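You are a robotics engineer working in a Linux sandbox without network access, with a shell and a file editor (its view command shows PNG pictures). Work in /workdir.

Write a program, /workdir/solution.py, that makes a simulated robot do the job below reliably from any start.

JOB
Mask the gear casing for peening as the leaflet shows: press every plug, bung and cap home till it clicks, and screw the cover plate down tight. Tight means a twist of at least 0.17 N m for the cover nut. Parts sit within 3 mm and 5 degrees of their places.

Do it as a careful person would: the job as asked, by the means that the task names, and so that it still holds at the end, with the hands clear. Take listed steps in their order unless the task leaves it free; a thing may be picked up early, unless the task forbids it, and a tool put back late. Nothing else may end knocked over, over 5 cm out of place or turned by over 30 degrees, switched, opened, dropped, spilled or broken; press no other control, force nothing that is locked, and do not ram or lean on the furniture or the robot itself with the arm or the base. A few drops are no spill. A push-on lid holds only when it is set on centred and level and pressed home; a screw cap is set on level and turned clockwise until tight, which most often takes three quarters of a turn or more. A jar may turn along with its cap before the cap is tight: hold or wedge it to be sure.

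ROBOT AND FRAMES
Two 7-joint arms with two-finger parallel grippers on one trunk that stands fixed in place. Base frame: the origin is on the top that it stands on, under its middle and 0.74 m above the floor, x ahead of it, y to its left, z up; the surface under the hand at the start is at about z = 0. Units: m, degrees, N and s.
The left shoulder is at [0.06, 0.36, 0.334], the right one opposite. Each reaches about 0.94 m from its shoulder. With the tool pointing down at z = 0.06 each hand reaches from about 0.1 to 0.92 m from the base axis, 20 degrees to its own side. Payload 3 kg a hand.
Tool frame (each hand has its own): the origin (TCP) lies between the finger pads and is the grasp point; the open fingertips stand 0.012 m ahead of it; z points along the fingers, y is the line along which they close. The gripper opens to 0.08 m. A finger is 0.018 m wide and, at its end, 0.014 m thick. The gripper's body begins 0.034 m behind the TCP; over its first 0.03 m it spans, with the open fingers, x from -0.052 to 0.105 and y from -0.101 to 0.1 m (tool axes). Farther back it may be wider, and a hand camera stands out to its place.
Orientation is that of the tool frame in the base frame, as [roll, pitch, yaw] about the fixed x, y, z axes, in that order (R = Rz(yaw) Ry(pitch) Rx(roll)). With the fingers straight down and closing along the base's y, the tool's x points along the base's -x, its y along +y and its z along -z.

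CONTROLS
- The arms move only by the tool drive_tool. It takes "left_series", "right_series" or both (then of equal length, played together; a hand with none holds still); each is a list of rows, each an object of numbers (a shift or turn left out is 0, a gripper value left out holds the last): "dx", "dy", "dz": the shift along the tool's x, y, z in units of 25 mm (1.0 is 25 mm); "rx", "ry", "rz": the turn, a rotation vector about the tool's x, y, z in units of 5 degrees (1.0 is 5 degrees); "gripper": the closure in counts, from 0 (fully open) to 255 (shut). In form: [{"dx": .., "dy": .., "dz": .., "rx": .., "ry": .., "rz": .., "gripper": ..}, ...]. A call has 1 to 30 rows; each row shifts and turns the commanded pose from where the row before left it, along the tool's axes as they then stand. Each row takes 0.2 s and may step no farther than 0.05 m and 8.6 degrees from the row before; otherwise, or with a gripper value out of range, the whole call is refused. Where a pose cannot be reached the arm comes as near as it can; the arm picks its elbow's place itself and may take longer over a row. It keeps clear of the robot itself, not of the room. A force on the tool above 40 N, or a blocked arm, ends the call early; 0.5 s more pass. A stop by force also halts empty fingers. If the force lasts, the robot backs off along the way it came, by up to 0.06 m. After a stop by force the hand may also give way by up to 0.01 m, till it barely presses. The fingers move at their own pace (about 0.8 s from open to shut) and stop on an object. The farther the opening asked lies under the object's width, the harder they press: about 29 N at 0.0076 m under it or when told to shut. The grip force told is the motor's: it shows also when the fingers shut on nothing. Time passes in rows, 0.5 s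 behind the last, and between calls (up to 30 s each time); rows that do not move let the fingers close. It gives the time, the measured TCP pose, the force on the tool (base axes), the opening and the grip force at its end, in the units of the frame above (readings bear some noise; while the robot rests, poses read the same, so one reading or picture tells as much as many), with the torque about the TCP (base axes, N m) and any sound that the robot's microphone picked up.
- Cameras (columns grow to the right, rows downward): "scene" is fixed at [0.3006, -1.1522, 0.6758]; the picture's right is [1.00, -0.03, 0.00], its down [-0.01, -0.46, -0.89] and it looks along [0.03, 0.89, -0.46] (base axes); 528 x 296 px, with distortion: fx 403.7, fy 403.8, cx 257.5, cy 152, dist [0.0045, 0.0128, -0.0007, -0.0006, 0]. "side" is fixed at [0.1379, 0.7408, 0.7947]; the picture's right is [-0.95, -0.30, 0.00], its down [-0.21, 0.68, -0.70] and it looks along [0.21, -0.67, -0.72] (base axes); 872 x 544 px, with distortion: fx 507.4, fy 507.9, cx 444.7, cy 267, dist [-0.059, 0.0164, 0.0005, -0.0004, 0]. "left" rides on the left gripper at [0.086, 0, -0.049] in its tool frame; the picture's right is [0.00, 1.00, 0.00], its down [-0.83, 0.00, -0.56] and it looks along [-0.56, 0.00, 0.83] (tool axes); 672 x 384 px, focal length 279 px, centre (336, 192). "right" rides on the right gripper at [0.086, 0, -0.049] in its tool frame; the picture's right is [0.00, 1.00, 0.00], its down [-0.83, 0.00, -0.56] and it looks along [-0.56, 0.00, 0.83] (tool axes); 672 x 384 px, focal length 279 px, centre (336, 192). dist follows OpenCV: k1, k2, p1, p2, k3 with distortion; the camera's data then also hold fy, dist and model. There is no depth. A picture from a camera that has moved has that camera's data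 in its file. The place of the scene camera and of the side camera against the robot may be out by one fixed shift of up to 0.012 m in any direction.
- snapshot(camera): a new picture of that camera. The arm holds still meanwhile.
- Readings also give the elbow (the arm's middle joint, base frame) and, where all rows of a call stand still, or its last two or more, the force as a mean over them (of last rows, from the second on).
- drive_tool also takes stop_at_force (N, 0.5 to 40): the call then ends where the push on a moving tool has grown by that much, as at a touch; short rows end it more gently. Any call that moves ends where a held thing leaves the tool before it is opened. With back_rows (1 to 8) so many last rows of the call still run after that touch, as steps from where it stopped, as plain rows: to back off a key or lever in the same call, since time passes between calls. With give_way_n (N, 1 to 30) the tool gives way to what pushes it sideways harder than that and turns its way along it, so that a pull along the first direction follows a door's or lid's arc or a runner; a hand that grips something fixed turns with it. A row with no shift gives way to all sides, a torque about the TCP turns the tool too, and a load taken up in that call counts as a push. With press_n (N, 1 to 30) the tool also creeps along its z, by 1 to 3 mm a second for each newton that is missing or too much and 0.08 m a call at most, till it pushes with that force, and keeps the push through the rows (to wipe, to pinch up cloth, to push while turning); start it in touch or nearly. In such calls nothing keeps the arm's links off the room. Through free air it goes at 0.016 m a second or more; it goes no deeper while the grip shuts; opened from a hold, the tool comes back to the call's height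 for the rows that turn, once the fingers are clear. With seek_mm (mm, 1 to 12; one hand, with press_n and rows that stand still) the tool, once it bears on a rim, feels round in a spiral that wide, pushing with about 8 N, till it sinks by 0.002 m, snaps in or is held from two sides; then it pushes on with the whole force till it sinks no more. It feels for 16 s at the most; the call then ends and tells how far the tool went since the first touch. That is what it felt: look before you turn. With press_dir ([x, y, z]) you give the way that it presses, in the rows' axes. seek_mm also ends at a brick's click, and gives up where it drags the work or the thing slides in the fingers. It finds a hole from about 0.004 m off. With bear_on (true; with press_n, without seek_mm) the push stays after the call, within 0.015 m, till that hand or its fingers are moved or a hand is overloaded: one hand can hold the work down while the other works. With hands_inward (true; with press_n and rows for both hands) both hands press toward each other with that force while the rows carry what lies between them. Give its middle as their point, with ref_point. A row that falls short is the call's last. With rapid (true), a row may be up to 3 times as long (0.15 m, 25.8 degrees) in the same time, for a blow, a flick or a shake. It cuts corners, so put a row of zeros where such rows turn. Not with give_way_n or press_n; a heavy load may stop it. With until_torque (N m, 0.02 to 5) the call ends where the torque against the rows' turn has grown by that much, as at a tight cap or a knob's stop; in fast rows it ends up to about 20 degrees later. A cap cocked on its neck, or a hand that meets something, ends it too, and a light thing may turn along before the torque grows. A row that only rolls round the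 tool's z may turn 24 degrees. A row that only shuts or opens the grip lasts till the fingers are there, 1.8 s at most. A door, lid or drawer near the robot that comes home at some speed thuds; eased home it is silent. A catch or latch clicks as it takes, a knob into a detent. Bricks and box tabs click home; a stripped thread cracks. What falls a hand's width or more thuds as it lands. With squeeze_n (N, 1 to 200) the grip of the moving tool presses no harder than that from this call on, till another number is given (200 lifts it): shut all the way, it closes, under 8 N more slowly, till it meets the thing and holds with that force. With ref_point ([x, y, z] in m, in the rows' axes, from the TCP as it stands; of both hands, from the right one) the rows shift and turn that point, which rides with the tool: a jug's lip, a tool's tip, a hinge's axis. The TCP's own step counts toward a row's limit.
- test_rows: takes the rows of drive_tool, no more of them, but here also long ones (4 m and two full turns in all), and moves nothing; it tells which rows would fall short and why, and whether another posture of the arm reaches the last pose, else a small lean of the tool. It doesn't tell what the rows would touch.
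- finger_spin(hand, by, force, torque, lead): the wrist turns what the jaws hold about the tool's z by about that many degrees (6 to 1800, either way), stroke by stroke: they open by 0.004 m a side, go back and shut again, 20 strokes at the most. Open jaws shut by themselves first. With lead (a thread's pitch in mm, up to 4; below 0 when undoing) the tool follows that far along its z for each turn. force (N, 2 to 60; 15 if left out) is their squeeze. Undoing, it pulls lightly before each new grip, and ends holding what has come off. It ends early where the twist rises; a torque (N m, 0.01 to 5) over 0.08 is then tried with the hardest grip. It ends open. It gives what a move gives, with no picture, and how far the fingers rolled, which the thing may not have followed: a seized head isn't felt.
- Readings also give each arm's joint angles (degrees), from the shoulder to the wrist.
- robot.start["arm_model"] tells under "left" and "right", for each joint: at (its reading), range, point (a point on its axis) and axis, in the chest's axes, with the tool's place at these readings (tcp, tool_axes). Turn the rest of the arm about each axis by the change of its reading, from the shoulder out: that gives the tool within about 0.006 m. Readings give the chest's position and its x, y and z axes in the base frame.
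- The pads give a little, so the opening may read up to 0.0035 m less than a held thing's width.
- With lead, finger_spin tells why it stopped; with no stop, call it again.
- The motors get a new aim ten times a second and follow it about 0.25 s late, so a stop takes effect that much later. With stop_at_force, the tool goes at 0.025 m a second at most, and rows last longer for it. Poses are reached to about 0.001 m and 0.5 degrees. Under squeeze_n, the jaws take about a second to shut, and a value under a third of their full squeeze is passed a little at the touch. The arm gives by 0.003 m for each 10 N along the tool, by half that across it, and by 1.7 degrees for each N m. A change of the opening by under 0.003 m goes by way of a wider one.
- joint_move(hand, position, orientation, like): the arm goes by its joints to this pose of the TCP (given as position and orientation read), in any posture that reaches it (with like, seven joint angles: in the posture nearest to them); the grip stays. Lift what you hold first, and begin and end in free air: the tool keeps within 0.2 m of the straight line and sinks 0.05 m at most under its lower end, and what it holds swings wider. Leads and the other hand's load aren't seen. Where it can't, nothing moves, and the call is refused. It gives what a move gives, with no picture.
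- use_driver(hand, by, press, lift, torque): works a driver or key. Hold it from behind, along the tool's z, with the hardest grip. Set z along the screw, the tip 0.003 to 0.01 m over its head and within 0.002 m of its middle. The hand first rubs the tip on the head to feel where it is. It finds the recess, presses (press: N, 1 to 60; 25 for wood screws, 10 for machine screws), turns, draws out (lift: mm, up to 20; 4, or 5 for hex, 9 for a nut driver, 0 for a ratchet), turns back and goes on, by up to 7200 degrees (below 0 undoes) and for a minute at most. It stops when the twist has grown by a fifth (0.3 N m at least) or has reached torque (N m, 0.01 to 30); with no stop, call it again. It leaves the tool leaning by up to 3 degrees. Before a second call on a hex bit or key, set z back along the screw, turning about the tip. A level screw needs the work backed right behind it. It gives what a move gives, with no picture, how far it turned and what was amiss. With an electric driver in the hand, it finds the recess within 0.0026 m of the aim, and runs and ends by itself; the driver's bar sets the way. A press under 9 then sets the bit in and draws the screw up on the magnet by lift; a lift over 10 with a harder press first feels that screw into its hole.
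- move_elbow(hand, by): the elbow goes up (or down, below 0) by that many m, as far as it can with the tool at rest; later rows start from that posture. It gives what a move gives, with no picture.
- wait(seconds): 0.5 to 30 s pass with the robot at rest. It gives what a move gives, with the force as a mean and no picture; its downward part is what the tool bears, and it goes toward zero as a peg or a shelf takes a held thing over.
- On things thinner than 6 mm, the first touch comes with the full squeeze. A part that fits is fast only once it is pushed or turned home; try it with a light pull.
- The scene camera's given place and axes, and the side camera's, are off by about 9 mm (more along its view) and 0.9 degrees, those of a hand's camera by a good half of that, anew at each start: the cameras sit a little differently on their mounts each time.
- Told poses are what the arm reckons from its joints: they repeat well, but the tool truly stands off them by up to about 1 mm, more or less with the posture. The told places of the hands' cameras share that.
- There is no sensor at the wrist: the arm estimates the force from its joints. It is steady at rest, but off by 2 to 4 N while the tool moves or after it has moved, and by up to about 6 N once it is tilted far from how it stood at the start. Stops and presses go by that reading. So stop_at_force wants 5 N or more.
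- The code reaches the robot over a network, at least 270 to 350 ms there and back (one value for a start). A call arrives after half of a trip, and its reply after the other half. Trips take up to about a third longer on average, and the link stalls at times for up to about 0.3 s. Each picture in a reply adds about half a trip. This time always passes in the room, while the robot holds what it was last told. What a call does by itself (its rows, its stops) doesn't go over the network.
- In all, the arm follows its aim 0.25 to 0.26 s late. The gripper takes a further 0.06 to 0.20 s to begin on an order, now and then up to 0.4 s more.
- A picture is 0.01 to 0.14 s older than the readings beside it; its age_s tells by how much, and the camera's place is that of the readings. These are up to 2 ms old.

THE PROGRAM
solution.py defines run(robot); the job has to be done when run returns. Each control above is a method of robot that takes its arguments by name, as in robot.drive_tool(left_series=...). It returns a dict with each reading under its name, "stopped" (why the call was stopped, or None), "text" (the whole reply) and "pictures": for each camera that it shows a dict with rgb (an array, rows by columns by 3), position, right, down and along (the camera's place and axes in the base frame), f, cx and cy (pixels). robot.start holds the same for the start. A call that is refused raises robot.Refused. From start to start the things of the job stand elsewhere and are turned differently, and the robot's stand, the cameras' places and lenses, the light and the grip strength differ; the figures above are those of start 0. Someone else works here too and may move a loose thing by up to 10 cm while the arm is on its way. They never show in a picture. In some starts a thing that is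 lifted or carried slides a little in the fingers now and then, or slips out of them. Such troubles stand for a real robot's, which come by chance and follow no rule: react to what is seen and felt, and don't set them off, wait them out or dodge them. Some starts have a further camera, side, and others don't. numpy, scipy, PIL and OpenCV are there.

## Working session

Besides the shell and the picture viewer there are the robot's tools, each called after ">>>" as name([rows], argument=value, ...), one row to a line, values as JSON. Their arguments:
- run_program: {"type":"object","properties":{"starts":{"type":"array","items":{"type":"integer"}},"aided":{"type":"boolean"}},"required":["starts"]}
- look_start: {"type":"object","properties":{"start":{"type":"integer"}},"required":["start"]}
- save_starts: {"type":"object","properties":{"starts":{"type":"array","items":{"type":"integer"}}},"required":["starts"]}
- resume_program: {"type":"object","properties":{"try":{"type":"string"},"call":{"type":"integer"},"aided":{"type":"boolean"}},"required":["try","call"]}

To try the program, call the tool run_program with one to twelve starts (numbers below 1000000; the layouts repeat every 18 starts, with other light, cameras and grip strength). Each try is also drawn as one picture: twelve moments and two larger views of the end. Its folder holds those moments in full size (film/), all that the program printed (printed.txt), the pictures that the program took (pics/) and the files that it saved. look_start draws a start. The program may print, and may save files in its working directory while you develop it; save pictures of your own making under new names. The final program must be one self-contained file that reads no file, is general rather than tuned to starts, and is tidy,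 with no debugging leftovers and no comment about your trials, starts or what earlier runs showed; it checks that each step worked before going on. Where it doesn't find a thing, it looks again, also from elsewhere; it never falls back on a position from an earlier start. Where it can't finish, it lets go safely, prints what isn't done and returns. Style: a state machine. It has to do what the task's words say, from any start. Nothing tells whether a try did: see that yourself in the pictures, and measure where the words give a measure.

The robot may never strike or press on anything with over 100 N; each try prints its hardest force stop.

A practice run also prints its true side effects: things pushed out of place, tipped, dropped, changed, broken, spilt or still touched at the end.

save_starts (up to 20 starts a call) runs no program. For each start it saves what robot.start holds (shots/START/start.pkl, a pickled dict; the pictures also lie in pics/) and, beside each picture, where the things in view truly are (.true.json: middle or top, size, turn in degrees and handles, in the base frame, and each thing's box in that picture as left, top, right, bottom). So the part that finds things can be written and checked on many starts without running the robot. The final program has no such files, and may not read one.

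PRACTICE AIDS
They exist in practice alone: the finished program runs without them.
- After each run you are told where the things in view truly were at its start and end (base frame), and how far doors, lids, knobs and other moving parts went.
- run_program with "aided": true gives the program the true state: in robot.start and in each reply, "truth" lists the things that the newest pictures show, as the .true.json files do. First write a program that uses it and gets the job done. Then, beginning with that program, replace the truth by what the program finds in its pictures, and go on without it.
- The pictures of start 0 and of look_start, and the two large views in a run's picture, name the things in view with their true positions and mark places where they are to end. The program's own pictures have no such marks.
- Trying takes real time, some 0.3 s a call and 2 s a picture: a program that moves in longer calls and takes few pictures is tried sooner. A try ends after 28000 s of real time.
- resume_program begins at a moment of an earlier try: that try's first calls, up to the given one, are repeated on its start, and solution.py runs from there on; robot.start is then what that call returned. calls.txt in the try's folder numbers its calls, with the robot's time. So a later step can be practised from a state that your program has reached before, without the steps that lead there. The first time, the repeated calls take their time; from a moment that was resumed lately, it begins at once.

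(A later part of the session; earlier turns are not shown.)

```bash
cd /workdir && cat src/d_camera.py src/e_shapes.py
```

```text
# ---------------------------------------------------------------- cameras

BENCH = np.array([[0.0, -0.80], [0.80, 0.95]])   # corners of the area that is searched
MAT_COLOUR = np.array([0.70, 1.0, 0.94])
# Hue from and to, and least saturation, once the picture is balanced on the mat.
COLOURS = {"red": (-15, 15, 0.45), "orange": (15, 31, 0.48), "gold": (31, 72, 0.40),
           "green": (95, 143, 0.36), "blue": (200, 240, 0.48)}
CELL = 2 * MM
BENCH_SHAPE = tuple(np.round((BENCH[1] - BENCH[0]) / CELL).astype(int))


def cell_to_xy(cell):
    return BENCH[0] + np.asarray(cell) * CELL


def within(point, radius):
    """The bench's cells that lie so near to a point."""
    rows, columns = np.ogrid[:BENCH_SHAPE[0], :BENCH_SHAPE[1]]
    row, column = (point[:2] - BENCH[0]) / CELL
    return np.hypot(rows - row, columns - column) * CELL < radius


def grown(mask, pixels):
    """A mask widened by so many pixels, or narrowed by a number below 0."""
    disc = cv2.getStructuringElement(cv2.MORPH_ELLIPSE, (2 * abs(pixels) + 1,) * 2)
    return (cv2.dilate if pixels > 0 else cv2.erode)(mask.astype(np.uint8), disc) > 0


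def mean_near(image, weight, blur):
    """The weighted mean of an image round each pixel."""
    weight = weight.astype(np.float32).reshape(weight.shape + (1,) * (image.ndim - 2))
    total = cv2.GaussianBlur(weight, (0, 0), blur).reshape(weight.shape)
    return cv2.GaussianBlur(image * weight, (0, 0), blur) / (total + 1e-6)


def without_specks(mask):
    """The mask with its small holes filled."""
    _, labels, stats, _ = cv2.connectedComponentsWithStats((~mask).astype(np.uint8), connectivity=4)
    return mask | (stats[:, cv2.CC_STAT_AREA] < 1200)[labels]


def axes_of(picture):
    return Rotation.from_matrix(np.array([picture["right"], picture["down"], picture["along"]]).T).as_matrix()


class Camera:
    """A hand camera; its mount in the tool frame is the told one until it is calibrated."""

    def __init__(self, hand, picture, tool):
        self.hand = hand
        self.told = self.mount = tool.inverse().then(Pose(np.array(picture["position"]), axes_of(picture)))
        self.f = picture["f"]
        self.balance = np.ones(3)
        self.centre = np.array([picture["cx"], picture["cy"]]) - 0.5

    def project(self, tool, points):
        """Pixels and depths of points."""
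        local = tool.then(self.mount).local(points)
        depth = local[..., 2]
        return local[..., :2] / np.maximum(depth, 1e-3)[..., None] * self.f + self.centre, depth


class View:
    """A picture of a hand camera, with the hand's pose and opening and the balls that fill the robot."""

    def __init__(self, camera, tool, opening, rgb, robot):
        self.camera, self.tool, self.opening, self.rgb, self.robot = camera, tool, opening, rgb, robot
        self.shade = np.log(cv2.GaussianBlur(rgb.mean(2, dtype=np.float32), (0, 0), 0.6) + 25)
        self.mat, self.masks = self._segment()
        self._covers, self._blinds, self._clear = {}, {}, (None, None)

    @property
    def clear(self):
        """A mask of where the robot is well out of the way."""
        if self._clear[0] is not self.camera.mount:
            self._clear = self.camera.mount, 1 - self.hidden(3 * MM)
        return self._clear[1]

    @cached_property
    def plate_shade(self):
        """Shades in which the mat counts as bright, so that the plate is dark on every ground."""
        red, green, _ = cv2.split(cv2.GaussianBlur(self.rgb * np.float32(self.camera.balance), (0, 0), 0.7))
        return np.log(green + 2.5 * np.maximum(green - red, 0) + 25)

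    def black(self):
        """A mask of what is colourless and darker than the mat."""
        green = cv2.GaussianBlur(self.rgb[..., 1], (0, 0), 1.0)
        level = np.median(green[self.mat]) if self.mat.mean() > 0.02 else 100
        return (green < 0.92 * level) & ~self.mat & ~np.any(list(self.masks.values()), axis=0)

    def _segment(self):
        """Masks of the mat and of each colour of part."""
        rgb = cv2.GaussianBlur(self.rgb.astype(np.float32), (0, 0), 0.6)
        red, green, blue = cv2.split(rgb)
        teal = (green > 1.2 * red) & (blue > 1.05 * red) & (green > 0.9 * blue) & (green > 40)
        if teal.mean() > 0.08:
            self.camera.balance = MAT_COLOUR / np.median(rgb[teal] / green[teal, None], axis=0)
        rgb *= self.camera.balance.astype(np.float32)
        hue, saturation, value = cv2.split(cv2.cvtColor(rgb / 255, cv2.COLOR_RGB2HSV))
        hue = (hue + 30) % 360 - 30
        hue[(self.rgb[..., 0] > 250) & (hue > 31) & (hue < 36)] = 30     # glare shifts orange
        saturation[(green > 230) & (hue > 45) & (saturation > 0.22)] = 1  # and pales brass
        masks = {name: (hue >= low) & (hue < high) & (saturation > least) & (value * saturation > 0.06)
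                 for name, (low, high, least) in COLOURS.items()}
        for name in ("orange", "gold"):                 # these also form fringes round other parts
            masks[name] &= grown(grown(masks[name], -1), 2)
        masks["gold"] = without_specks(masks["gold"])
        return (abs(hue - 168) < 22) & (saturation > 0.15) & (value > 0.08), masks

    def cover(self, colour):
        """How much of each pixel the colour covers, and the points of its outline."""
        if colour not in self._covers:
            mask, rgb = self.masks[colour], self.rgb.astype(np.float32)
            core, near = grown(mask, -1), grown(mask, 2)
            rgb -= 0.7 * rgb.mean(2, keepdims=True)
            back = mean_near(rgb, ~near + 1e-3 * ~mask, 2.0)
            step = mean_near(rgb, core + 0.05 * mask, 1.0) - back
            share = ((rgb - back) * step).sum(2) / ((step ** 2).sum(2) + 1e-3)
            share = np.where(core, 1, np.clip(share, 0, 1) * near).astype(np.float32)
            points = []
            for way, (a, b) in zip(np.eye(2), ((share[:, :-1], share[:, 1:]), (share[:-1], share[1:]))):
                at = np.nonzero((a > 0.5) != (b > 0.5))
                points.append(np.c_[at[::-1]] + np.outer((0.5 - a[at]) / (b[at] - a[at]), way))
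            self._covers[colour] = share.astype(np.float16), np.vstack(points)
        return self._covers[colour]

    def blind(self, colour, pixels):
        """Which of these pixels say nothing of a part of that colour."""
        if colour not in self._blinds:
            others = np.any([mask for name, mask in self.masks.items() if name != colour], axis=0)
            dark = grown(grown(self.rgb.max(2) < 24, -1), 2) & ~self.masks[colour]
            self._blinds[colour] = grown(others, 1) | dark | (self.hidden(MM) > 0)
        return map_coordinates(self._blinds[colour].view(np.uint8), pixels.T[::-1], order=0, cval=1) > 0

    @property
    def pose(self):
        return self.tool.then(self.camera.mount)

    def project(self, points):
        return self.camera.project(self.tool, points)

    def rays(self, pixels):
        flat = (np.asarray(pixels) - self.camera.centre) / self.camera.f
        return unit(np.concatenate([flat, np.ones(flat.shape[:-1] + (1,))], -1) @ self.pose.R.T)

    def hidden(self, spare):
        """A mask of where the hand's own fingers and the rest of the robot show."""
        outlines = [self.tool.place([[x * (half + spare), side * (self.opening / 2 + y), z + spare]
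                                     for z, half, inner, outer in piece
                                     for x in (-1, 1) for y in (inner - spare, outer + spare)])
                    for side in (-1, 1) for piece in zip(FINGER_SHAPE, FINGER_SHAPE[1:])]
        circle = turn(2, np.arange(0, 360, 30))[:, :2, 0]
        outlines += [ball[:3] + ball[3] * circle @ across(unit(ball[:3] - self.pose.p)) for ball in self.robot]
        mask = np.zeros(self.shade.shape, np.uint8)
        for pixels, depth in map(self.project, outlines):
            if depth.min() > 0.01:
                cv2.fillConvexPoly(mask, cv2.convexHull(np.round(pixels).astype(np.int32)), 1)
        return mask

    def hollow(self, point, radius):
        """How much darker than the gold round it the picture is at a point."""
        pixel, depth = self.project(point)
        size = 2 * int(1.2 * radius * self.camera.f / depth) + 3
        gold = self.shade * self.masks["gold"]
        dark = cv2.morphologyEx(gold, cv2.MORPH_BLACKHAT, cv2.getStructuringElement(cv2.MORPH_ELLIPSE, (size, size)))
        return cv2.getRectSubPix(dark * self.masks["gold"], (size // 2, size // 2), pixel.tolist()).max()

    def from_above(self, image, z, outside=0.0):
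        """An image of this view's size, redrawn on the bench's cells at that height."""
        cam, pose = self.camera, self.pose
        lens = np.array([[cam.f, 0, cam.centre[0]], [0, cam.f, cam.centre[1]], [0, 0, 1]])
        cells = np.c_[[0, CELL, 0], [CELL, 0, 0], np.r_[BENCH[0], z] - pose.p]
        warp = lens @ pose.R.T @ cells
        plan = cv2.warpPerspective(np.asarray(image, np.float32), warp, BENCH_SHAPE[::-1],
                                   flags=cv2.INTER_LINEAR | cv2.WARP_INVERSE_MAP, borderValue=outside)
        rows, columns = np.ogrid[:BENCH_SHAPE[0], :BENCH_SHAPE[1]]
        plan[warp[2, 0] * columns + warp[2, 1] * rows + warp[2, 2] < 0.02] = outside
        return plan

    def shows(self, points):
        """Which points lie in the picture, clear of the robot."""
        pixels, depth = self.project(points)
        return (map_coordinates(self.clear, pixels.T[::-1], order=0) > 0) & (depth > 0.02)

    def edges(self, points, ways, reach, shade):
        """Where the shade turns from dark to bright near these points, going along their ways.

        Gives which points have such an edge, its pixels and its normals.
        """
        pixels, _ = self.project(points)
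        tangent = unit(self.project(points + np.cross(UP, ways) * 0.1 * MM)[0] - pixels + 1e-9)
        normal = tangent[:, ::-1] * [-1, 1]
        normal *= np.sign(((self.project(points + ways * MM)[0] - pixels) * normal).sum(1))[:, None]
        steps = np.arange(-reach, reach + 0.01, 0.25)
        line = pixels[:, None] + normal[:, None] * steps[:, None]
        rise = np.gradient(map_coordinates(shade, line.T[::-1], order=1, mode="nearest").T, axis=1)
        best = rise.argmax(1)
        found = self.shows(points) & (best > 0) & (best < len(steps) - 1) & (rise.max(1) > 0.015)
        return found, line[np.arange(len(best)), best][found], normal[found]


# ------------------------------------------ finding the casing, calibration

def open_edges(seats):
    """Edge points of all openings that are still open, and their ways outward."""
    outlines = [seat.outline() for seat in seats if not seat.filled]
    return tuple(np.vstack(column) for column in zip(*outlines, np.zeros((2, 0, 3))))


def contrast_pattern(points, ways, inside=2 * MM, outside=3 * MM):
    """Points on both sides of an outline, and weights that answer to a dark inside."""
    return (np.vstack([points - ways * inside, points + ways * outside]),
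            np.repeat([-1.0, 1.0], len(points)) / len(points))


def search(maps, pattern, yaws, allowed=np.ones(BENCH_SHAPE, bool)):
    """The pose on the bench at which a pattern answers best in one of the maps, and how well."""
    points, weights = pattern
    half = int(np.linalg.norm(points[:, :2], axis=1).max() / CELL) + 2
    column, row, width, height = cv2.boundingRect(allowed.view(np.uint8))
    corner = np.maximum([row - half, column - half], 0)
    window = np.s_[corner[0]:row + height + half, corner[1]:column + width + half]
    best, found = -np.inf, None
    for yaw in yaws:
        kernel = np.zeros((2 * half + 1,) * 2, np.float32)
        cells = np.round(points @ turn(2, yaw).T / CELL).astype(int) + half
        np.add.at(kernel, (cells[:, 0], cells[:, 1]), weights)
        for plan in maps:
            scores = cv2.filter2D(plan[window], -1, kernel, borderType=cv2.BORDER_CONSTANT) * allowed[window]
            cell = np.unravel_index(scores.argmax(), scores.shape)
            if scores[cell] > best:
                best, found = float(scores[cell]), flat_pose(*cell_to_xy(corner + cell), yaw)
    return found, best


def shade_map(view, z=HOLE_EDGE_Z, shade=None):
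    """The view's shades on the bench's cells at that height; what it doesn't show is left even."""
    shown = view.from_above(view.clear, z)
    shade = view.from_above(view.shade if shade is None else shade, z)
    return np.clip(shade - mean_near(shade, shown, 8), -0.4, 0.4) * (shown > 0.99)


def seeming_casing(view, seats, near, turns=(0,)):
    """Where the casing seems to be for a camera that isn't calibrated, and how well it fits there."""
    pattern, options = contrast_pattern(*open_edges(seats)), []
    for rise in np.arange(-28, 29, 7) * MM:
        pose, score = search([shade_map(view, HOLE_EDGE_Z + rise)], pattern,
                             heading(near.R[:, 0]) + np.array(turns), within(near.p, 0.05))
        options.append((pose.shifted(UP * rise), score))
    return max(options, key=lambda option: option[1])


def find_casing(views, seats):
    """The casing's rough pose, or None. Its large openings give the guesses, and all of them the proof."""
    large = [seat for seat in seats if seat.kind is PLATE or seat.hole > 10 * MM]
    pattern = contrast_pattern(*open_edges(large), 6 * MM, 6 * MM)
    guesses = sorted(((*search([shade_map(view)], pattern, range(-180, 180, 6)), view) for view in views),
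                     key=lambda guess: -guess[1])
    pose, score = max((seeming_casing(view, seats, pose, range(-6, 7, 2)) for pose, _, view in guesses[:4]),
                      key=lambda option: option[1])
    return pose.shifted(-UP * pose.p[2]) if score > 0.22 else None


def casing_shift(view, seats, casing):
    """By how much the casing seems shifted in a close view; that takes up the arm's own error there."""
    points, ways = open_edges(seats)
    points, ways = casing.place(points), ways @ casing.R.T
    covered = grown(np.any(list(view.masks.values()), axis=0), 3).view(np.uint8)
    steep = unit(view.pose.p - points)[:, 2] > 0.62
    chosen = steep & (map_coordinates(covered, view.project(points)[0].T[::-1], order=0) == 0)
    points, ways, shift = points[chosen], ways[chosen], np.zeros(3)
    for reach in (5, 3, 2) if len(points) else ():
        found, pixels, normal = view.edges(points + shift, ways, reach, view.shade)

        def misfit(values):
            moved, _ = view.project(points[found] + np.r_[values, 0] * MM)
            return np.r_[((moved - pixels) * normal).sum(1), values]

        shift[:2] = least_squares(misfit, shift[:2] / MM, loss="cauchy", f_scale=0.7).x * MM
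    return shift


def calibrate(views, seats, casing):
    """Fits the cameras' mounts and the casing's pose to the edges of its openings.

    Gives the pose and the median misfit in pixels.
    """
    cameras = list({view.camera.hand: view.camera for view in views}.values())
    points, ways = open_edges(seats)
    guesses = {}
    for view in views:
        guess, score = seeming_casing(view, seats, casing)
        if score > 0.15:
            guesses[view] = guess

    def apply(values):
        for camera, change in zip(cameras, values[3:].reshape(-1, 6)):
            camera.mount = camera.told.then(
                Pose(change[:3] * MM, from_rotvec(np.radians(change[3:] / 10))))
        return flat_pose(values[0] * MM, values[1] * MM, values[2])

    def misfit(values, seen):
        placed = apply(values).place(points)
        return np.concatenate([((view.project(placed[found])[0] - pixels) * normal).sum(1)
                               for view, (found, pixels, normal) in seen.items()] + [values[3:] * 0.1])

    values = np.r_[casing.p[:2] / MM, heading(casing.R[:, 0]), np.zeros(6 * len(cameras))]
    for reach in (5, 4, 3, 2, 2):
        seen = {view: view.edges(guess.place(points), ways @ guess.R.T, reach, view.shade)
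                for view, guess in guesses.items()}
        fit = least_squares(misfit, values, args=(seen,), loss="soft_l1", f_scale=0.5, max_nfev=30)
        values = fit.x
        guesses = dict.fromkeys(guesses, apply(values))
    return apply(values), float(np.median(abs(fit.fun)))


# ------------------------------------------------ fitting parts to pictures

@dataclass
class Sight:
    """Rays that graze a part's outline, with how far each may be off and how much it counts."""
    eyes: np.ndarray
    rays: np.ndarray
    errors: np.ndarray
    weights: np.ndarray

    @staticmethod
    def of(view, pixels, point):
        """Each view counts as eight rays, however many it has."""
        pixels = pixels[::len(pixels) // 160 + 1]
        count, eye = len(pixels), view.pose.p
        error = 3.2 * MM * np.linalg.norm(point - eye)
        return Sight(np.tile(eye, (count, 1)), view.rays(pixels), np.full(count, error),
                     np.full(count, 8 / max(count, 30)))

    @staticmethod
    def joined(sights):
        return Sight(*(np.concatenate(column) for column in zip(*(vars(s).values() for s in sights))))

    def only(self, chosen):
        return Sight(*(column[chosen] for column in vars(self).values()))


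@dataclass(eq=False)
class Part:
    """A part, by the pose of its middle, and the sights that this pose rests on."""
    kind: Kind
    pose: Pose
    sights: list = field(default_factory=list)
    examined: bool = False   # it was looked at closely from two sides
    proof: float = 0.0       # how surely a cap's open end is where the pose has it

    @property
    def axis(self):
        return self.pose.R[:, 2]

    @property
    def tilt(self):
        return angle_between(self.axis, UP)

    def skin(self):
        return self.pose.place(skin_of(self.kind))

    def misses(self, view, pixels):
        rays = view.rays(pixels)
        return misses(self.kind, self.pose.p, self.axis, np.broadcast_to(view.pose.p, rays.shape), rays)


def pose_along(middle, axis):
    return Pose(np.array(middle), np.column_stack([*across(axis), axis]))


def box_skin(low, high, spacing):
    """Points on the faces of a box."""
    lines = [np.linspace(a, b, int(np.ceil((b - a) / spacing)) + 1) for a, b in zip(low, high)]
    points = np.stack(np.meshgrid(*lines), -1).reshape(-1, 3)
    return points[((points == low) | (points == high)).any(1)]


@lru_cache
def skin_of(kind):
    """Points on a part's surface, from its middle."""
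    if kind is PLATE:
        return box_skin(-PLATE_HALF, PLATE_HALF, MM)
    circles = [(radius, z) for low, high, radius in kind.rings
               for z in np.linspace(low, high, int((high - low) / MM) + 2)]
    circles += [(r, z) for low, high, radius in kind.rings
                for r in np.arange(MM / 2, radius, MM) for z in (low, high)]
    return np.vstack([turn(2, np.linspace(0, 360, int(7 * r / MM) + 2))[:, :, 0] * r
                      + [0, 0, z - kind.length / 2] for r, z in circles])


def lowest_of(kind, axes):
    """How far under its middle a round part reaches."""
    up = axes[..., 2:]
    ends = np.r_[kind.rings[:, 0], kind.rings[:, 1]] - kind.length / 2
    return (np.tile(kind.rings[:, 2], 2) * np.sqrt(np.maximum(1 - up ** 2, 0)) - ends * up).max(-1)


def misses(kind, middles, axes, eyes, rays):
    """By how much each ray misses a round part, for one pose or many; below 0 where it hits."""
    cos = axes @ rays.T
    sin = np.sqrt(np.maximum(1 - cos ** 2, 1e-10))
    side = abs(axes @ np.cross(rays, eyes).T - np.cross(middles, axes) @ rays.T) / sin + 1e-7
    along = (axes @ eyes.T - (axes * middles).sum(-1, keepdims=True)
             - cos * ((eyes * rays).sum(1) - middles @ rays.T)) / sin
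    nearest = np.inf
    for low, high, radius in kind.rings:
        minor = np.maximum(radius * abs(cos), MM)
        straight = np.maximum((high - low) / 2 * sin + radius * abs(cos) - minor, 0)
        beyond = np.maximum(abs(along - (low + high - kind.length) / 2 * sin) - straight, 0) / minor
        size = np.sqrt((side / radius) ** 2 + beyond ** 2)
        slope = np.sqrt((side / radius ** 2) ** 2 + (beyond / minor) ** 2)
        nearest = np.minimum(nearest, size * (size - 1) / slope)
    return nearest


def fit_round(kind, middles, axes, sight, prior, slack=(8, 6, 4, 3, 2, 1.5, 1.5, 1.5, 1.5)):
    """Moves each of several poses of a round part till its outline lies on the sight's rays.

    The prior gives further misfits for poses; slack is what counts as an outlier in each round.
    """
    for allowed in slack:
        first = unit(np.cross(axes, [0.31, 0.53, 0.79]))
        shifts, leans = np.zeros((2, 6) + axes.shape)
        shifts[1:4] = np.eye(3)[:, None] * MM
        leans[4:] = np.array([first, np.cross(axes, first)]) / 15
        moved = middles + 0.05 * shifts, unit(axes + 0.05 * leans)
        outline = misses(kind, *moved, sight.eyes, sight.rays) / sight.errors
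        beliefs = prior(*moved)
        weights = np.c_[sight.weights / (1 + (outline[0] / allowed) ** 2) ** 2,
                        1 / (1 + (beliefs[0] / 3) ** 2)]
        misfit = np.concatenate([outline, beliefs], -1)
        slopes = ((misfit[1:] - misfit[0]) / 0.05).transpose(1, 0, 2)
        weighted = slopes * weights[:, None]
        step = -np.linalg.solve(weighted @ slopes.transpose(0, 2, 1) + 0.02 * np.eye(5),
                                weighted @ misfit[0, :, :, None])[..., 0]
        step /= np.maximum(1, abs(step).max(1, keepdims=True) / 5)
        middles = middles + np.einsum("hk,khi->hi", step, shifts[1:])
        axes = unit(axes + np.einsum("hk,khi->hi", step, leans[1:]))
    return middles, axes


def squared(held, kind):
    """A part's pose in the tool frame once the pads have centred it and turned it square to them."""
    held = leaned(held, held.p * [1, 0, 1], unit(held.R[:, 2] * [1, 0, 1]))
    if kind is PLATE:
        width = np.array([0, np.sign(held.R[1, 0]), 0])
        held.R = np.column_stack([width, np.cross(held.R[:, 2], width), held.R[:, 2]])
    return held


def fit_held(kind, pose, tool, sight):
    """Fits a round part between the fingers; the pads keep it centred and square to them."""
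    def prior(middles, axes):
        return np.concatenate([(middles - pose.p) @ tool.R / (np.array([0.6, 0.2, 1.5]) * MM),
                               (axes - pose.R[:, 2]) @ tool.R / [0.04, 0.015, 0.04]], -1)

    middles, axes = fit_round(kind, pose.p[None], pose.R[None, :, 2], sight, prior,
                              (20, 16, 12, 8, 6, 4, 3, 2, 2))
    return leaned(pose, middles[0], axes[0])


def resting_axes(kind):
    """The ways in which a round part may rest: upright first."""
    lying = [turn(2, np.arange(0, 360, 45)) @ turn(1, tilt)[:, 2] for tilt in kind.lying]
    return np.vstack([UP, *lying, -UP])


def plate_edges(pose, eye):
    """Points on the plate's outline as it shows from there, and the ways outward."""
    ways = np.repeat([[1, 0, 0], [-1, 0, 0], [0, 1, 0], [0, -1, 0]], 12, axis=0)
    points = (ways + ways[:, [1, 0, 2]] * np.tile(np.linspace(-0.88, 0.88, 12), 4)[:, None]) * PLATE_HALF
    faces_eye = ((pose.local(eye) - points) * ways).sum(1) > 0
    points[:, 2] = np.where(faces_eye, -PLATE_HALF[2], PLATE_HALF[2])
    return points, ways


def fit_plate(views, pose, spread, reaches=(5, 3, 2)):
    """Fits the plate to its edges; spread is how far it may move, in mm and degrees about its axes.

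    Gives its pose and the share of its outline that was found there.
    """
    start, values = pose, np.zeros(6)

    def moved(change):
        return start.then(Pose(change[:3] * MM, from_rotvec(np.radians(change[3:]))))

    def misfit(change, seen):
        return np.concatenate([((view.project(moved(change).place(points))[0] - pixels) * normal).sum(1)
                               for view, points, pixels, normal in seen] + [change / spread])

    for reach in reaches:
        seen, shown = [], 0
        for view in views:
            points, ways = plate_edges(pose, view.pose.p)
            scale = view.camera.f * MM / np.linalg.norm(pose.p - view.pose.p)
            found, pixels, normal = view.edges(pose.place(points), ways @ pose.R.T,
                                               reach * max(scale, 0.8), view.plate_shade)
            seen.append((view, points[found], pixels, normal))
            shown += view.shows(pose.place(points)).sum()
        fit = least_squares(misfit, values, args=(seen,), loss="soft_l1", f_scale=0.5, max_nfev=20)
        values, pose = fit.x, moved(fit.x)
    return pose, (abs(fit.fun[:-6]) < 1.2).sum() / max(shown, 16)
```

```bash
cd /workdir && cat src/f_room.py
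```

```text
# ------------------------------------------------------------------- room

FINE_SHAPE = (2 * BENCH_SHAPE[0], 2 * BENCH_SHAPE[1])   # height maps have cells of 1 mm
CLUTTER_HEIGHT, WALL_HEIGHT = 0.17, 0.9
PLATE_SPREAD = (8, 8, 2, 1.5, 1.5, 5)


def cells_of(points, origin=BENCH[0], shape=FINE_SHAPE):
    cells = np.rint((points[..., :2] - origin) / MM).astype(int)
    return np.clip(cells[..., 0], 0, shape[0] - 1), np.clip(cells[..., 1], 0, shape[1] - 1)


def stamp(heights, pose, shape):
    """Raises a height map to the blocks of a shape."""
    for outline, top in shape:
        mask = np.zeros(FINE_SHAPE, np.uint8)
        corners = (pose.place(outline)[:, :2] - BENCH[0]) / MM
        cv2.fillConvexPoly(mask, np.rint(corners[:, ::-1] * 16).astype(np.int32), 1, shift=4)
        np.maximum(heights, top, out=heights, where=mask > 0)


def rim_of(outline, count=40):
    """Points along a convex outline, and the ways outward."""
    sides = np.roll(outline, -1, 0) - outline
    points = outline[:, None] + sides[:, None] * np.linspace(0.04, 0.96, count)[:, None]
    return points.reshape(-1, 3), np.repeat(unit(np.cross(sides, UP)), count, axis=0)


def find_outline(mat, points, ways, yaws):
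    """The pose of an outline with mat outside it and none inside, or None."""
    pose, score = search([mat], contrast_pattern(points, ways, 4 * MM, 4 * MM), yaws)
    spots, weights = contrast_pattern(points, ways, 2 * MM, 2 * MM)
    smooth = cv2.GaussianBlur(mat, (0, 0), 1.0)

    def moved(change):
        return pose.then(flat_pose(change[0] * MM, change[1] * MM, change[2] / 2))

    def misfit(change):
        cells = (moved(change).place(spots)[:, :2] - BENCH[0]) / CELL
        return -weights @ map_coordinates(smooth, cells.T, order=1)

    best = minimize(misfit, np.zeros(3), method="Nelder-Mead", options={"initial_simplex": 2 * np.eye(4, 3)})
    return moved(best.x) if score > 0.5 else None


class Room:
    """What is known of the bench: the furniture as height maps, and the parts."""

    def __init__(self):
        self.seats = make_seats()
        self.casing, self.surveyed = None, False
        self.loose, self.fitted = [], []
        # The top of all that isn't a part; till the bench is mapped, its back counts as tall.
        ahead = BENCH[0, 0] + np.indices(FINE_SHAPE, np.float32)[0] * MM
        self.ground = np.clip(1.75 * (ahead - 0.46), 0.09, 0.28)
        self.floor = self.ground                         # the same without rims, rings and studs
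        self.barred = np.zeros(FINE_SHAPE, bool)         # where no part can rest

    def furnish(self, views):
        """Maps the casing, tray, rack, leaflet, clutter and wall; tells if the leaflet was found."""
        shown = np.max([view.from_above(view.clear, 9 * MM) for view in views], axis=0) > 0.99
        mat = np.max([view.from_above(view.mat * view.clear, 9 * MM) for view in views], axis=0)
        self.ground = np.zeros(FINE_SHAPE, np.float32)
        stamp(self.ground, self.casing, CASING_SHAPE)

        def unclaimed():
            return np.where(shown & (self.ground[::2, ::2] == 0), mat, np.float32(0.5))

        tray = find_outline(unclaimed(), *rim_of(TRAY_SHAPE[0][0]), range(-90, 90, 3))
        if tray:
            stamp(self.ground, tray, TRAY_SHAPE)
        rack = find_outline(unclaimed(), *rim_of(RACK_SHAPE[0][0]), range(-45, 45, 3))
        if rack:
            stamp(self.ground, self._turned_rack(views, rack), RACK_SHAPE)
        points, ways = rim_of(block(15, 210, 0, 15)[0], 60)
        front = (ways[:, 0] < 0.5) & ((ways[:, 0] < -0.5) | (np.arange(len(ways)) % 3 == 0))
        stand = find_outline(unclaimed(), points[front], ways[front], range(-30, 30, 2))
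        tall = np.zeros(FINE_SHAPE, np.float32)
        if stand:
            stamp(tall, stand, STAND_SHAPE)
        self._add_clutter(tall, mat > 0.5)
        self.barred = tall > 0
        self.barred[:, np.repeat((mat > 0.5).sum(0) < 25, 2)] = True
        self.ground = np.maximum(self.ground, tall)
        self.floor = cv2.morphologyEx(self.ground, cv2.MORPH_OPEN, np.ones((27, 27), np.uint8))
        return stand is not None

    @staticmethod
    def _turned_rack(views, rack):
        """The rack's pose, turned by quarters so that its sockets lie where they show."""
        rims = [rim_of(outline, 1) for outline, _ in RACK_SHAPE[1:]]
        pattern = contrast_pattern(*map(np.vstack, zip(*rims)), 6 * MM, -2 * MM)
        turned, _ = search([shade_map(view, 22 * MM) for view in views if view.shows(rack.p[None])[0]], pattern,
                           heading(rack.R[:, 0]) + np.arange(0, 360, 90), within(rack.p, 5 * MM))
        return Pose(rack.p, turned.R) if turned else rack

    def _add_clutter(self, tall, mat):
        """Whatever hides the mat and reaches back to the wall is taken to be tall."""
        rows, columns = (np.nonzero(mat.sum(axis) > 25)[0] for axis in (1, 0))
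        unknown = ~mat & ~grown((self.ground + tall)[::2, ::2] > 0, 3)
        unknown[:round((self.casing.p[0] - BENCH[0, 0]) / CELL)] = False
        unknown[:, :columns[0] + 4] = unknown[:, columns[-1] - 4:] = False
        _, labels = cv2.connectedComponents(grown(grown(unknown, -10), 10).view(np.uint8))
        clutter = (labels > 0) & np.isin(labels, labels[rows[-1] - 12:])
        tall[np.repeat(np.repeat(clutter, 2, 0), 2, 1) & (tall == 0)] = CLUTTER_HEIGHT
        tall[2 * rows[-1]:] = WALL_HEIGHT

    def heights(self, without=None):
        """The height map with the parts on it."""
        heights = self.ground.copy()
        for part in self.loose + self.fitted:
            if part is not without:
                skin = part.skin()
                np.maximum.at(heights, cells_of(skin), skin[:, 2])
        return heights

    def seat_pose(self, seat):
        """The pose of a part's middle when it is home there."""
        return self.casing.then(flat_pose(*seat.at[:2], 90 * (seat.kind is PLATE),
                                          seat.at[2] + seat.kind.length / 2))

    def part_on(self, seat):
        middle = self.seat_pose(seat).p
        return min(self.fitted, key=lambda part: np.linalg.norm(part.pose.p - middle))

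    def clear(self, seat):
        """Takes note that a seat is empty after all."""
        self.fitted.remove(self.part_on(seat))
        seat.filled = seat.done = False

    # -- round parts in pictures

    def _usable(self, view, pixels, colour, middle, without=None):
        """Which pixels could show a part at that place: nothing hides it, no other part is there."""
        eye = view.pose.p
        back = np.linalg.norm(middle - eye) - np.arange(0, 0.12, 3 * MM)
        points = eye + view.rays(pixels)[:, None] * back[back > 0, None]
        ground = self.ground[cells_of(points)]
        level = min(self.floor[cells_of(middle)], middle[2])
        hidden = (ground + 3 * MM > points[..., 2]) & (ground > level + 6 * MM)
        usable = ~view.blind(colour, pixels) & ~hidden.any(1)
        for part in self.loose + self.fitted:
            if part is not without and part.kind.colour == colour:
                usable &= part.misses(view, pixels) > 3.5 * MM * np.linalg.norm(part.pose.p - eye)
        return usable

    def sight(self, view, kind, middle, spare, without=None):
        """The rays of a view along the outline of that colour, near a place."""
        pixels = view.cover(kind.colour)[1]
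        off = np.cross(view.rays(pixels), middle - view.pose.p)
        pixels = pixels[np.linalg.norm(off, axis=1) < np.hypot(kind.radius, kind.length / 2) + spare]
        pixels = pixels[self._usable(view, pixels, kind.colour, middle, without)]
        return Sight.of(view, pixels, middle)

    def overlap(self, view, kind, middles, axes, without=None):
        """For poses near each other: the shares of the part's outline that show its colour, that
        don't, and that the colour spills over it."""
        middle = np.median(middles, axis=0)
        centre, depth = view.project(middle)
        radius = (np.hypot(kind.radius, kind.length / 2) + 9 * MM) * view.camera.f / max(depth, 0.02)
        if depth < 0.03 or (abs(centre - view.camera.centre) > view.camera.centre + radius).any():
            return np.zeros((3, len(middles)))
        steps = np.arange(-round(radius), radius, max(1, round(radius / 20)))
        pixels = np.rint(centre) + np.stack(np.meshgrid(steps, steps), -1).reshape(-1, 2)
        rays = view.rays(pixels)
        miss = misses(kind, middles, axes, np.broadcast_to(view.pose.p, rays.shape), rays)
        usable = self._usable(view, pixels, kind.colour, middle, without)
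        share = map_coordinates(view.cover(kind.colour)[0].astype(np.float32), pixels.T[::-1], order=0) > 0.5
        inside, around = miss < 0, (miss >= 0) & (miss < 4 * MM)
        counts = [(inside & share & usable), (inside & ~share & usable), (around & share & usable)]
        return np.sum(counts, axis=2) / np.maximum(inside.sum(1), 1)

    def match(self, views, kind, middles, axes, without=None):
        """How well each pose agrees with the views, from 0 to 1, and how many views' worth shows."""
        hit, lack, spill = sum(self.overlap(view, kind, middles, axes, without) for view in views)
        return hit / (hit + lack + spill + 0.02), hit + lack

    def _resting(self, kind, middles, axes):
        """A prior for fits: the parts rest on the floor under them and keep their tilts."""
        floors, tilts = self.floor[cells_of(middles)], axes[:, 2]
        upright = abs(tilts) > 0.95

        def prior(moved, leaned):
            sunk = (floors + lowest_of(kind, leaned) - moved[..., 2]) / (2 * MM)
            lean = np.where(upright[:, None], leaned * [1, 1, 0] / 0.06, (leaned - axes) * UP / 0.12)
            return np.concatenate([sunk[..., None], lean], -1)
        return prior

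    def _spots(self, view, colour):
        """Pixels amid the patches of a colour that no known part accounts for."""
        mask = view.masks[colour].copy()
        pixels = np.argwhere(mask)[:, ::-1]
        for part in self.loose + self.fitted:
            if part.kind.colour == colour and len(pixels):
                known = pixels[part.misses(view, pixels) < 2 * MM]
                mask[known[:, 1], known[:, 0]] = False
        count, labels, stats, _ = cv2.connectedComponentsWithStats(mask.view(np.uint8))
        for label in np.nonzero(stats[1:count, cv2.CC_STAT_AREA] > 25)[0] + 1:
            patch = np.argwhere(labels == label)[:, ::-1]
            middle = self._landing(view, patch.mean(0), np.array([12 * MM]))
            if middle is None:
                continue
            area = len(patch) * (view.project(middle[0])[1] / view.camera.f) ** 2
            whole = max(2 * kind.radius * kind.length for kind in KINDS if kind.colour == colour)
            if 40 * MM ** 2 < area < 4 * whole:
                yield patch.mean(0)
                if area > 0.7 * whole:                   # perhaps two parts that touch
                    offsets = patch - patch.mean(0)
                    first = offsets @ np.linalg.svd(offsets, full_matrices=False)[2][0] > 0
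                    yield from (patch[first].mean(0), patch[~first].mean(0))

    def _landing(self, view, pixel, heights):
        """Where a pixel's ray comes down to those heights over the floor; None if no part can be there."""
        line = view.pose.p + np.outer(np.arange(0.04, 0.8, MM), view.rays(pixel))
        cells = cells_of(line)
        low = line[:, 2] - self.floor[cells] < heights[:, None]
        steps = low.argmax(1)
        inside = (line[steps, :2] > BENCH[0]) & (line[steps, :2] < BENCH[1])
        return line[steps] if low.any(1).all() and inside.all() and not self.barred[cells][steps].all() else None

    def _candidate(self, views, view, colour, pixel):
        """The part of that colour that best explains the patch at this pixel, or None."""
        best, found = 0.0, None
        for kind in KINDS:
            axes = resting_axes(kind)
            middles = self._landing(view, pixel, lowest_of(kind, axes)) if kind.colour == colour else None
            if middles is None:
                continue
            sight = Sight.joined([self.sight(each, kind, middles[0], 12 * MM) for each in views])
            sight = sight.only(slice(None, None, len(sight.rays) // 350 + 1))
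            sight.weights *= 2
            middles, axes = fit_round(kind, middles, axes, sight, self._resting(kind, middles, axes))
            scores, _ = self.match(views, kind, middles, axes)
            scores += 0.02 * (axes[:, 2] > 0.95)
            if scores.max() > best:
                best, found = scores.max(), Part(kind, pose_along(middles[scores.argmax()], axes[scores.argmax()]))
        return found

    def _add_sights(self, part, views):
        """Adds what these views show of a part, and fits it to the sharpest of all its sights."""
        for view in views:
            sight = self.sight(view, part.kind, part.pose.p, 5 * MM, part)
            near = abs(misses(part.kind, part.pose.p, part.axis, sight.eyes, sight.rays)) < 2 * MM + sight.errors
            if near.sum() > 12:
                part.sights.append(sight.only(near))
        part.sights = sorted(part.sights, key=lambda sight: sight.errors[0])[:7]
        if part.sights:
            part.pose = self._refitted(part, Sight.joined(part.sights), (3, 2, 1.5, 1.5, 1.5))
        if part.kind is STUD_CAP:
            self._find_open_end(part, views)

    @staticmethod
    def _find_open_end(cap, views):
        """Turns a cap's pose over if the dark hole shows at the other end."""
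        for view in views:
            toward = view.pose.p - cap.pose.p
            facing = cap.axis @ unit(toward)
            end = cap.pose.p + np.sign(facing) * cap.axis * cap.kind.length / 2
            if abs(facing) > 0.3 and view.shows(end[None])[0]:
                cap.proof -= facing * (min(view.hollow(end, 4 * MM), 0.4) - 0.2) / (toward @ toward)
        if cap.proof < 0:
            cap.pose, cap.proof = cap.pose.then(Pose(np.zeros(3), turn(0, 180))), -cap.proof

    def _refitted(self, part, sight, slack):
        middles, axes = part.pose.p[None], part.axis[None]
        middles, axes = fit_round(part.kind, middles, axes, sight, self._resting(part.kind, middles, axes), slack)
        return leaned(part.pose, middles[0], axes[0])

    def detect(self, views):
        """Adds the round parts that these views show and that aren't known yet."""
        candidates = {}
        for least in (0.84, 0.76, 0.62):
            for view, colour in product(views, COLOURS):
                for pixel in list(self._spots(view, colour)):
                    if any(part.kind.colour == colour and part.misses(view, pixel[None])[0] < 0
                           for part in self.loose):
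                        continue
                    key = (view, colour, *np.rint(pixel))
                    if key not in candidates:
                        candidates[key] = self._candidate(views, view, colour, pixel)
                    part = candidates[key]
                    if part:
                        score, shown = self.match(views, part.kind, part.pose.p[None], part.axis[None])
                        if score[0] > least and shown[0] > 0.55:
                            self._add_sights(part, views)
                            self.loose.append(part)

    def review(self, view):
        """Checks the loose parts near a new view: refines them, drops those that are gone, adds new ones."""
        for part in [part for part in self.loose if np.linalg.norm(part.pose.p - view.pose.p) < 0.3]:
            if not (self._review_plate if part.kind is PLATE else self._review_round)(part, view):
                self.loose.remove(part)
        self.detect([view])

    def _review_round(self, part, view):
        score, shown = self.match([view], part.kind, part.pose.p[None], part.axis[None], part)
        if shown[0] < 0.5:
            return True
        if score[0] < 0.75:
            sight = self.sight(view, part.kind, part.pose.p, 8 * MM, part)
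            pose = self._refitted(part, sight, (16, 12, 8, 6, 4, 3, 2, 2))
            if self.match([view], part.kind, pose.p[None], pose.R[None, :, 2], part)[0][0] < 0.6:
                return False
            if np.linalg.norm(pose.p - part.pose.p) > 4 * MM:
                part.pose, part.sights, part.examined = pose, [], False
        self._add_sights(part, [view])
        return True

    def shows_at(self, view, kind, pose):
        """Whether a view agrees with a part at that pose; one that can't show it does."""
        if kind is PLATE:
            fitted, share = fit_plate([view], pose, [3, 3, 0.3, 0.3, 0.3, 2])
            return (view.shows(pose.place(plate_edges(pose, view.pose.p)[0])).mean() < 0.5
                    or share > 0.4 and np.linalg.norm(fitted.p - pose.p) < 3 * MM)
        own = next((part for part in self.fitted if np.linalg.norm(part.pose.p - pose.p) < 9 * MM), None)
        score, shown = self.match([view], kind, pose.p[None], pose.R[None, :, 2], own)
        return shown[0] < 0.3 or score[0] > 0.6

    def in_hand(self, view, kind, pose):
        """The pose of a held part that is believed to be near that pose, or None if it doesn't show."""
        if kind is PLATE:
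            pose, share = fit_plate([view], pose, [0.2, 4, 1, 2, 0.2, 0.2], (6, 4, 2))
            return pose if share > 0.25 else None
        pose = fit_held(kind, pose, view.tool, self.sight(view, kind, pose.p, 8 * MM))
        return pose if self.match([view], kind, pose.p[None], pose.R[None, :, 2])[0][0] > 0.5 else None

    # -- the plate

    def detect_plate(self, views):
        """Adds the plate, if these views show it lying on the bench or on the casing."""
        rim, ways = rim_of(block(*PLATE_HALF[:2] / MM, 0)[0], 20)
        pattern = (np.vstack([rim * 0.3, rim - ways * 5 * MM, rim + ways * 7 * MM]),
                   np.repeat([0.5, 0.5, -0.6], len(rim)) / len(rim))
        floor, best, found = self.floor[::2, ::2], 0.5, None
        free = ~grown(self.barred[::2, ::2], 8)
        for level, allowed in ((2 * MM, free & (floor < 15 * MM)), (62 * MM, free & (floor > 40 * MM))):
            black, shown = (sum(view.from_above(view.clear * mask(view), level + 8 * MM) for view in views)
                            for mask in (View.black, lambda view: 1))
            for _ in range(3):
                pose, score = search([black / np.maximum(shown, 1)], pattern, range(0, 180, 5), allowed)
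                if score < 0.5:
                    break
                allowed = allowed & ~within(pose.p, 0.04)
                pose = pose.shifted(UP * (max(level, self.floor[cells_of(pose.p)]) + PLATE_HALF[2]))
                for slide in (0, -9 * MM, 9 * MM):
                    fitted, share = fit_plate(views, pose.shifted(pose.R[:, 1] * slide), PLATE_SPREAD, (5, 4, 3, 2))
                    if share > best:
                        best, found = share, Part(PLATE, fitted, list(views))
        if found:
            self.loose.append(found)

    @staticmethod
    def _review_plate(plate, view):
        if view.shows(plate.pose.place(plate_edges(plate.pose, view.pose.p)[0])).mean() < 0.6:
            return True
        pose, share = fit_plate([view], plate.pose, [3, 3, 0.5, 1, 1, 2])
        plate.sights = sorted(plate.sights + [view], key=lambda view: np.linalg.norm(view.pose.p - pose.p))[:6]
        plate.pose, _ = fit_plate(plate.sights, pose, PLATE_SPREAD, (3, 2))
        return share > 0.45
```

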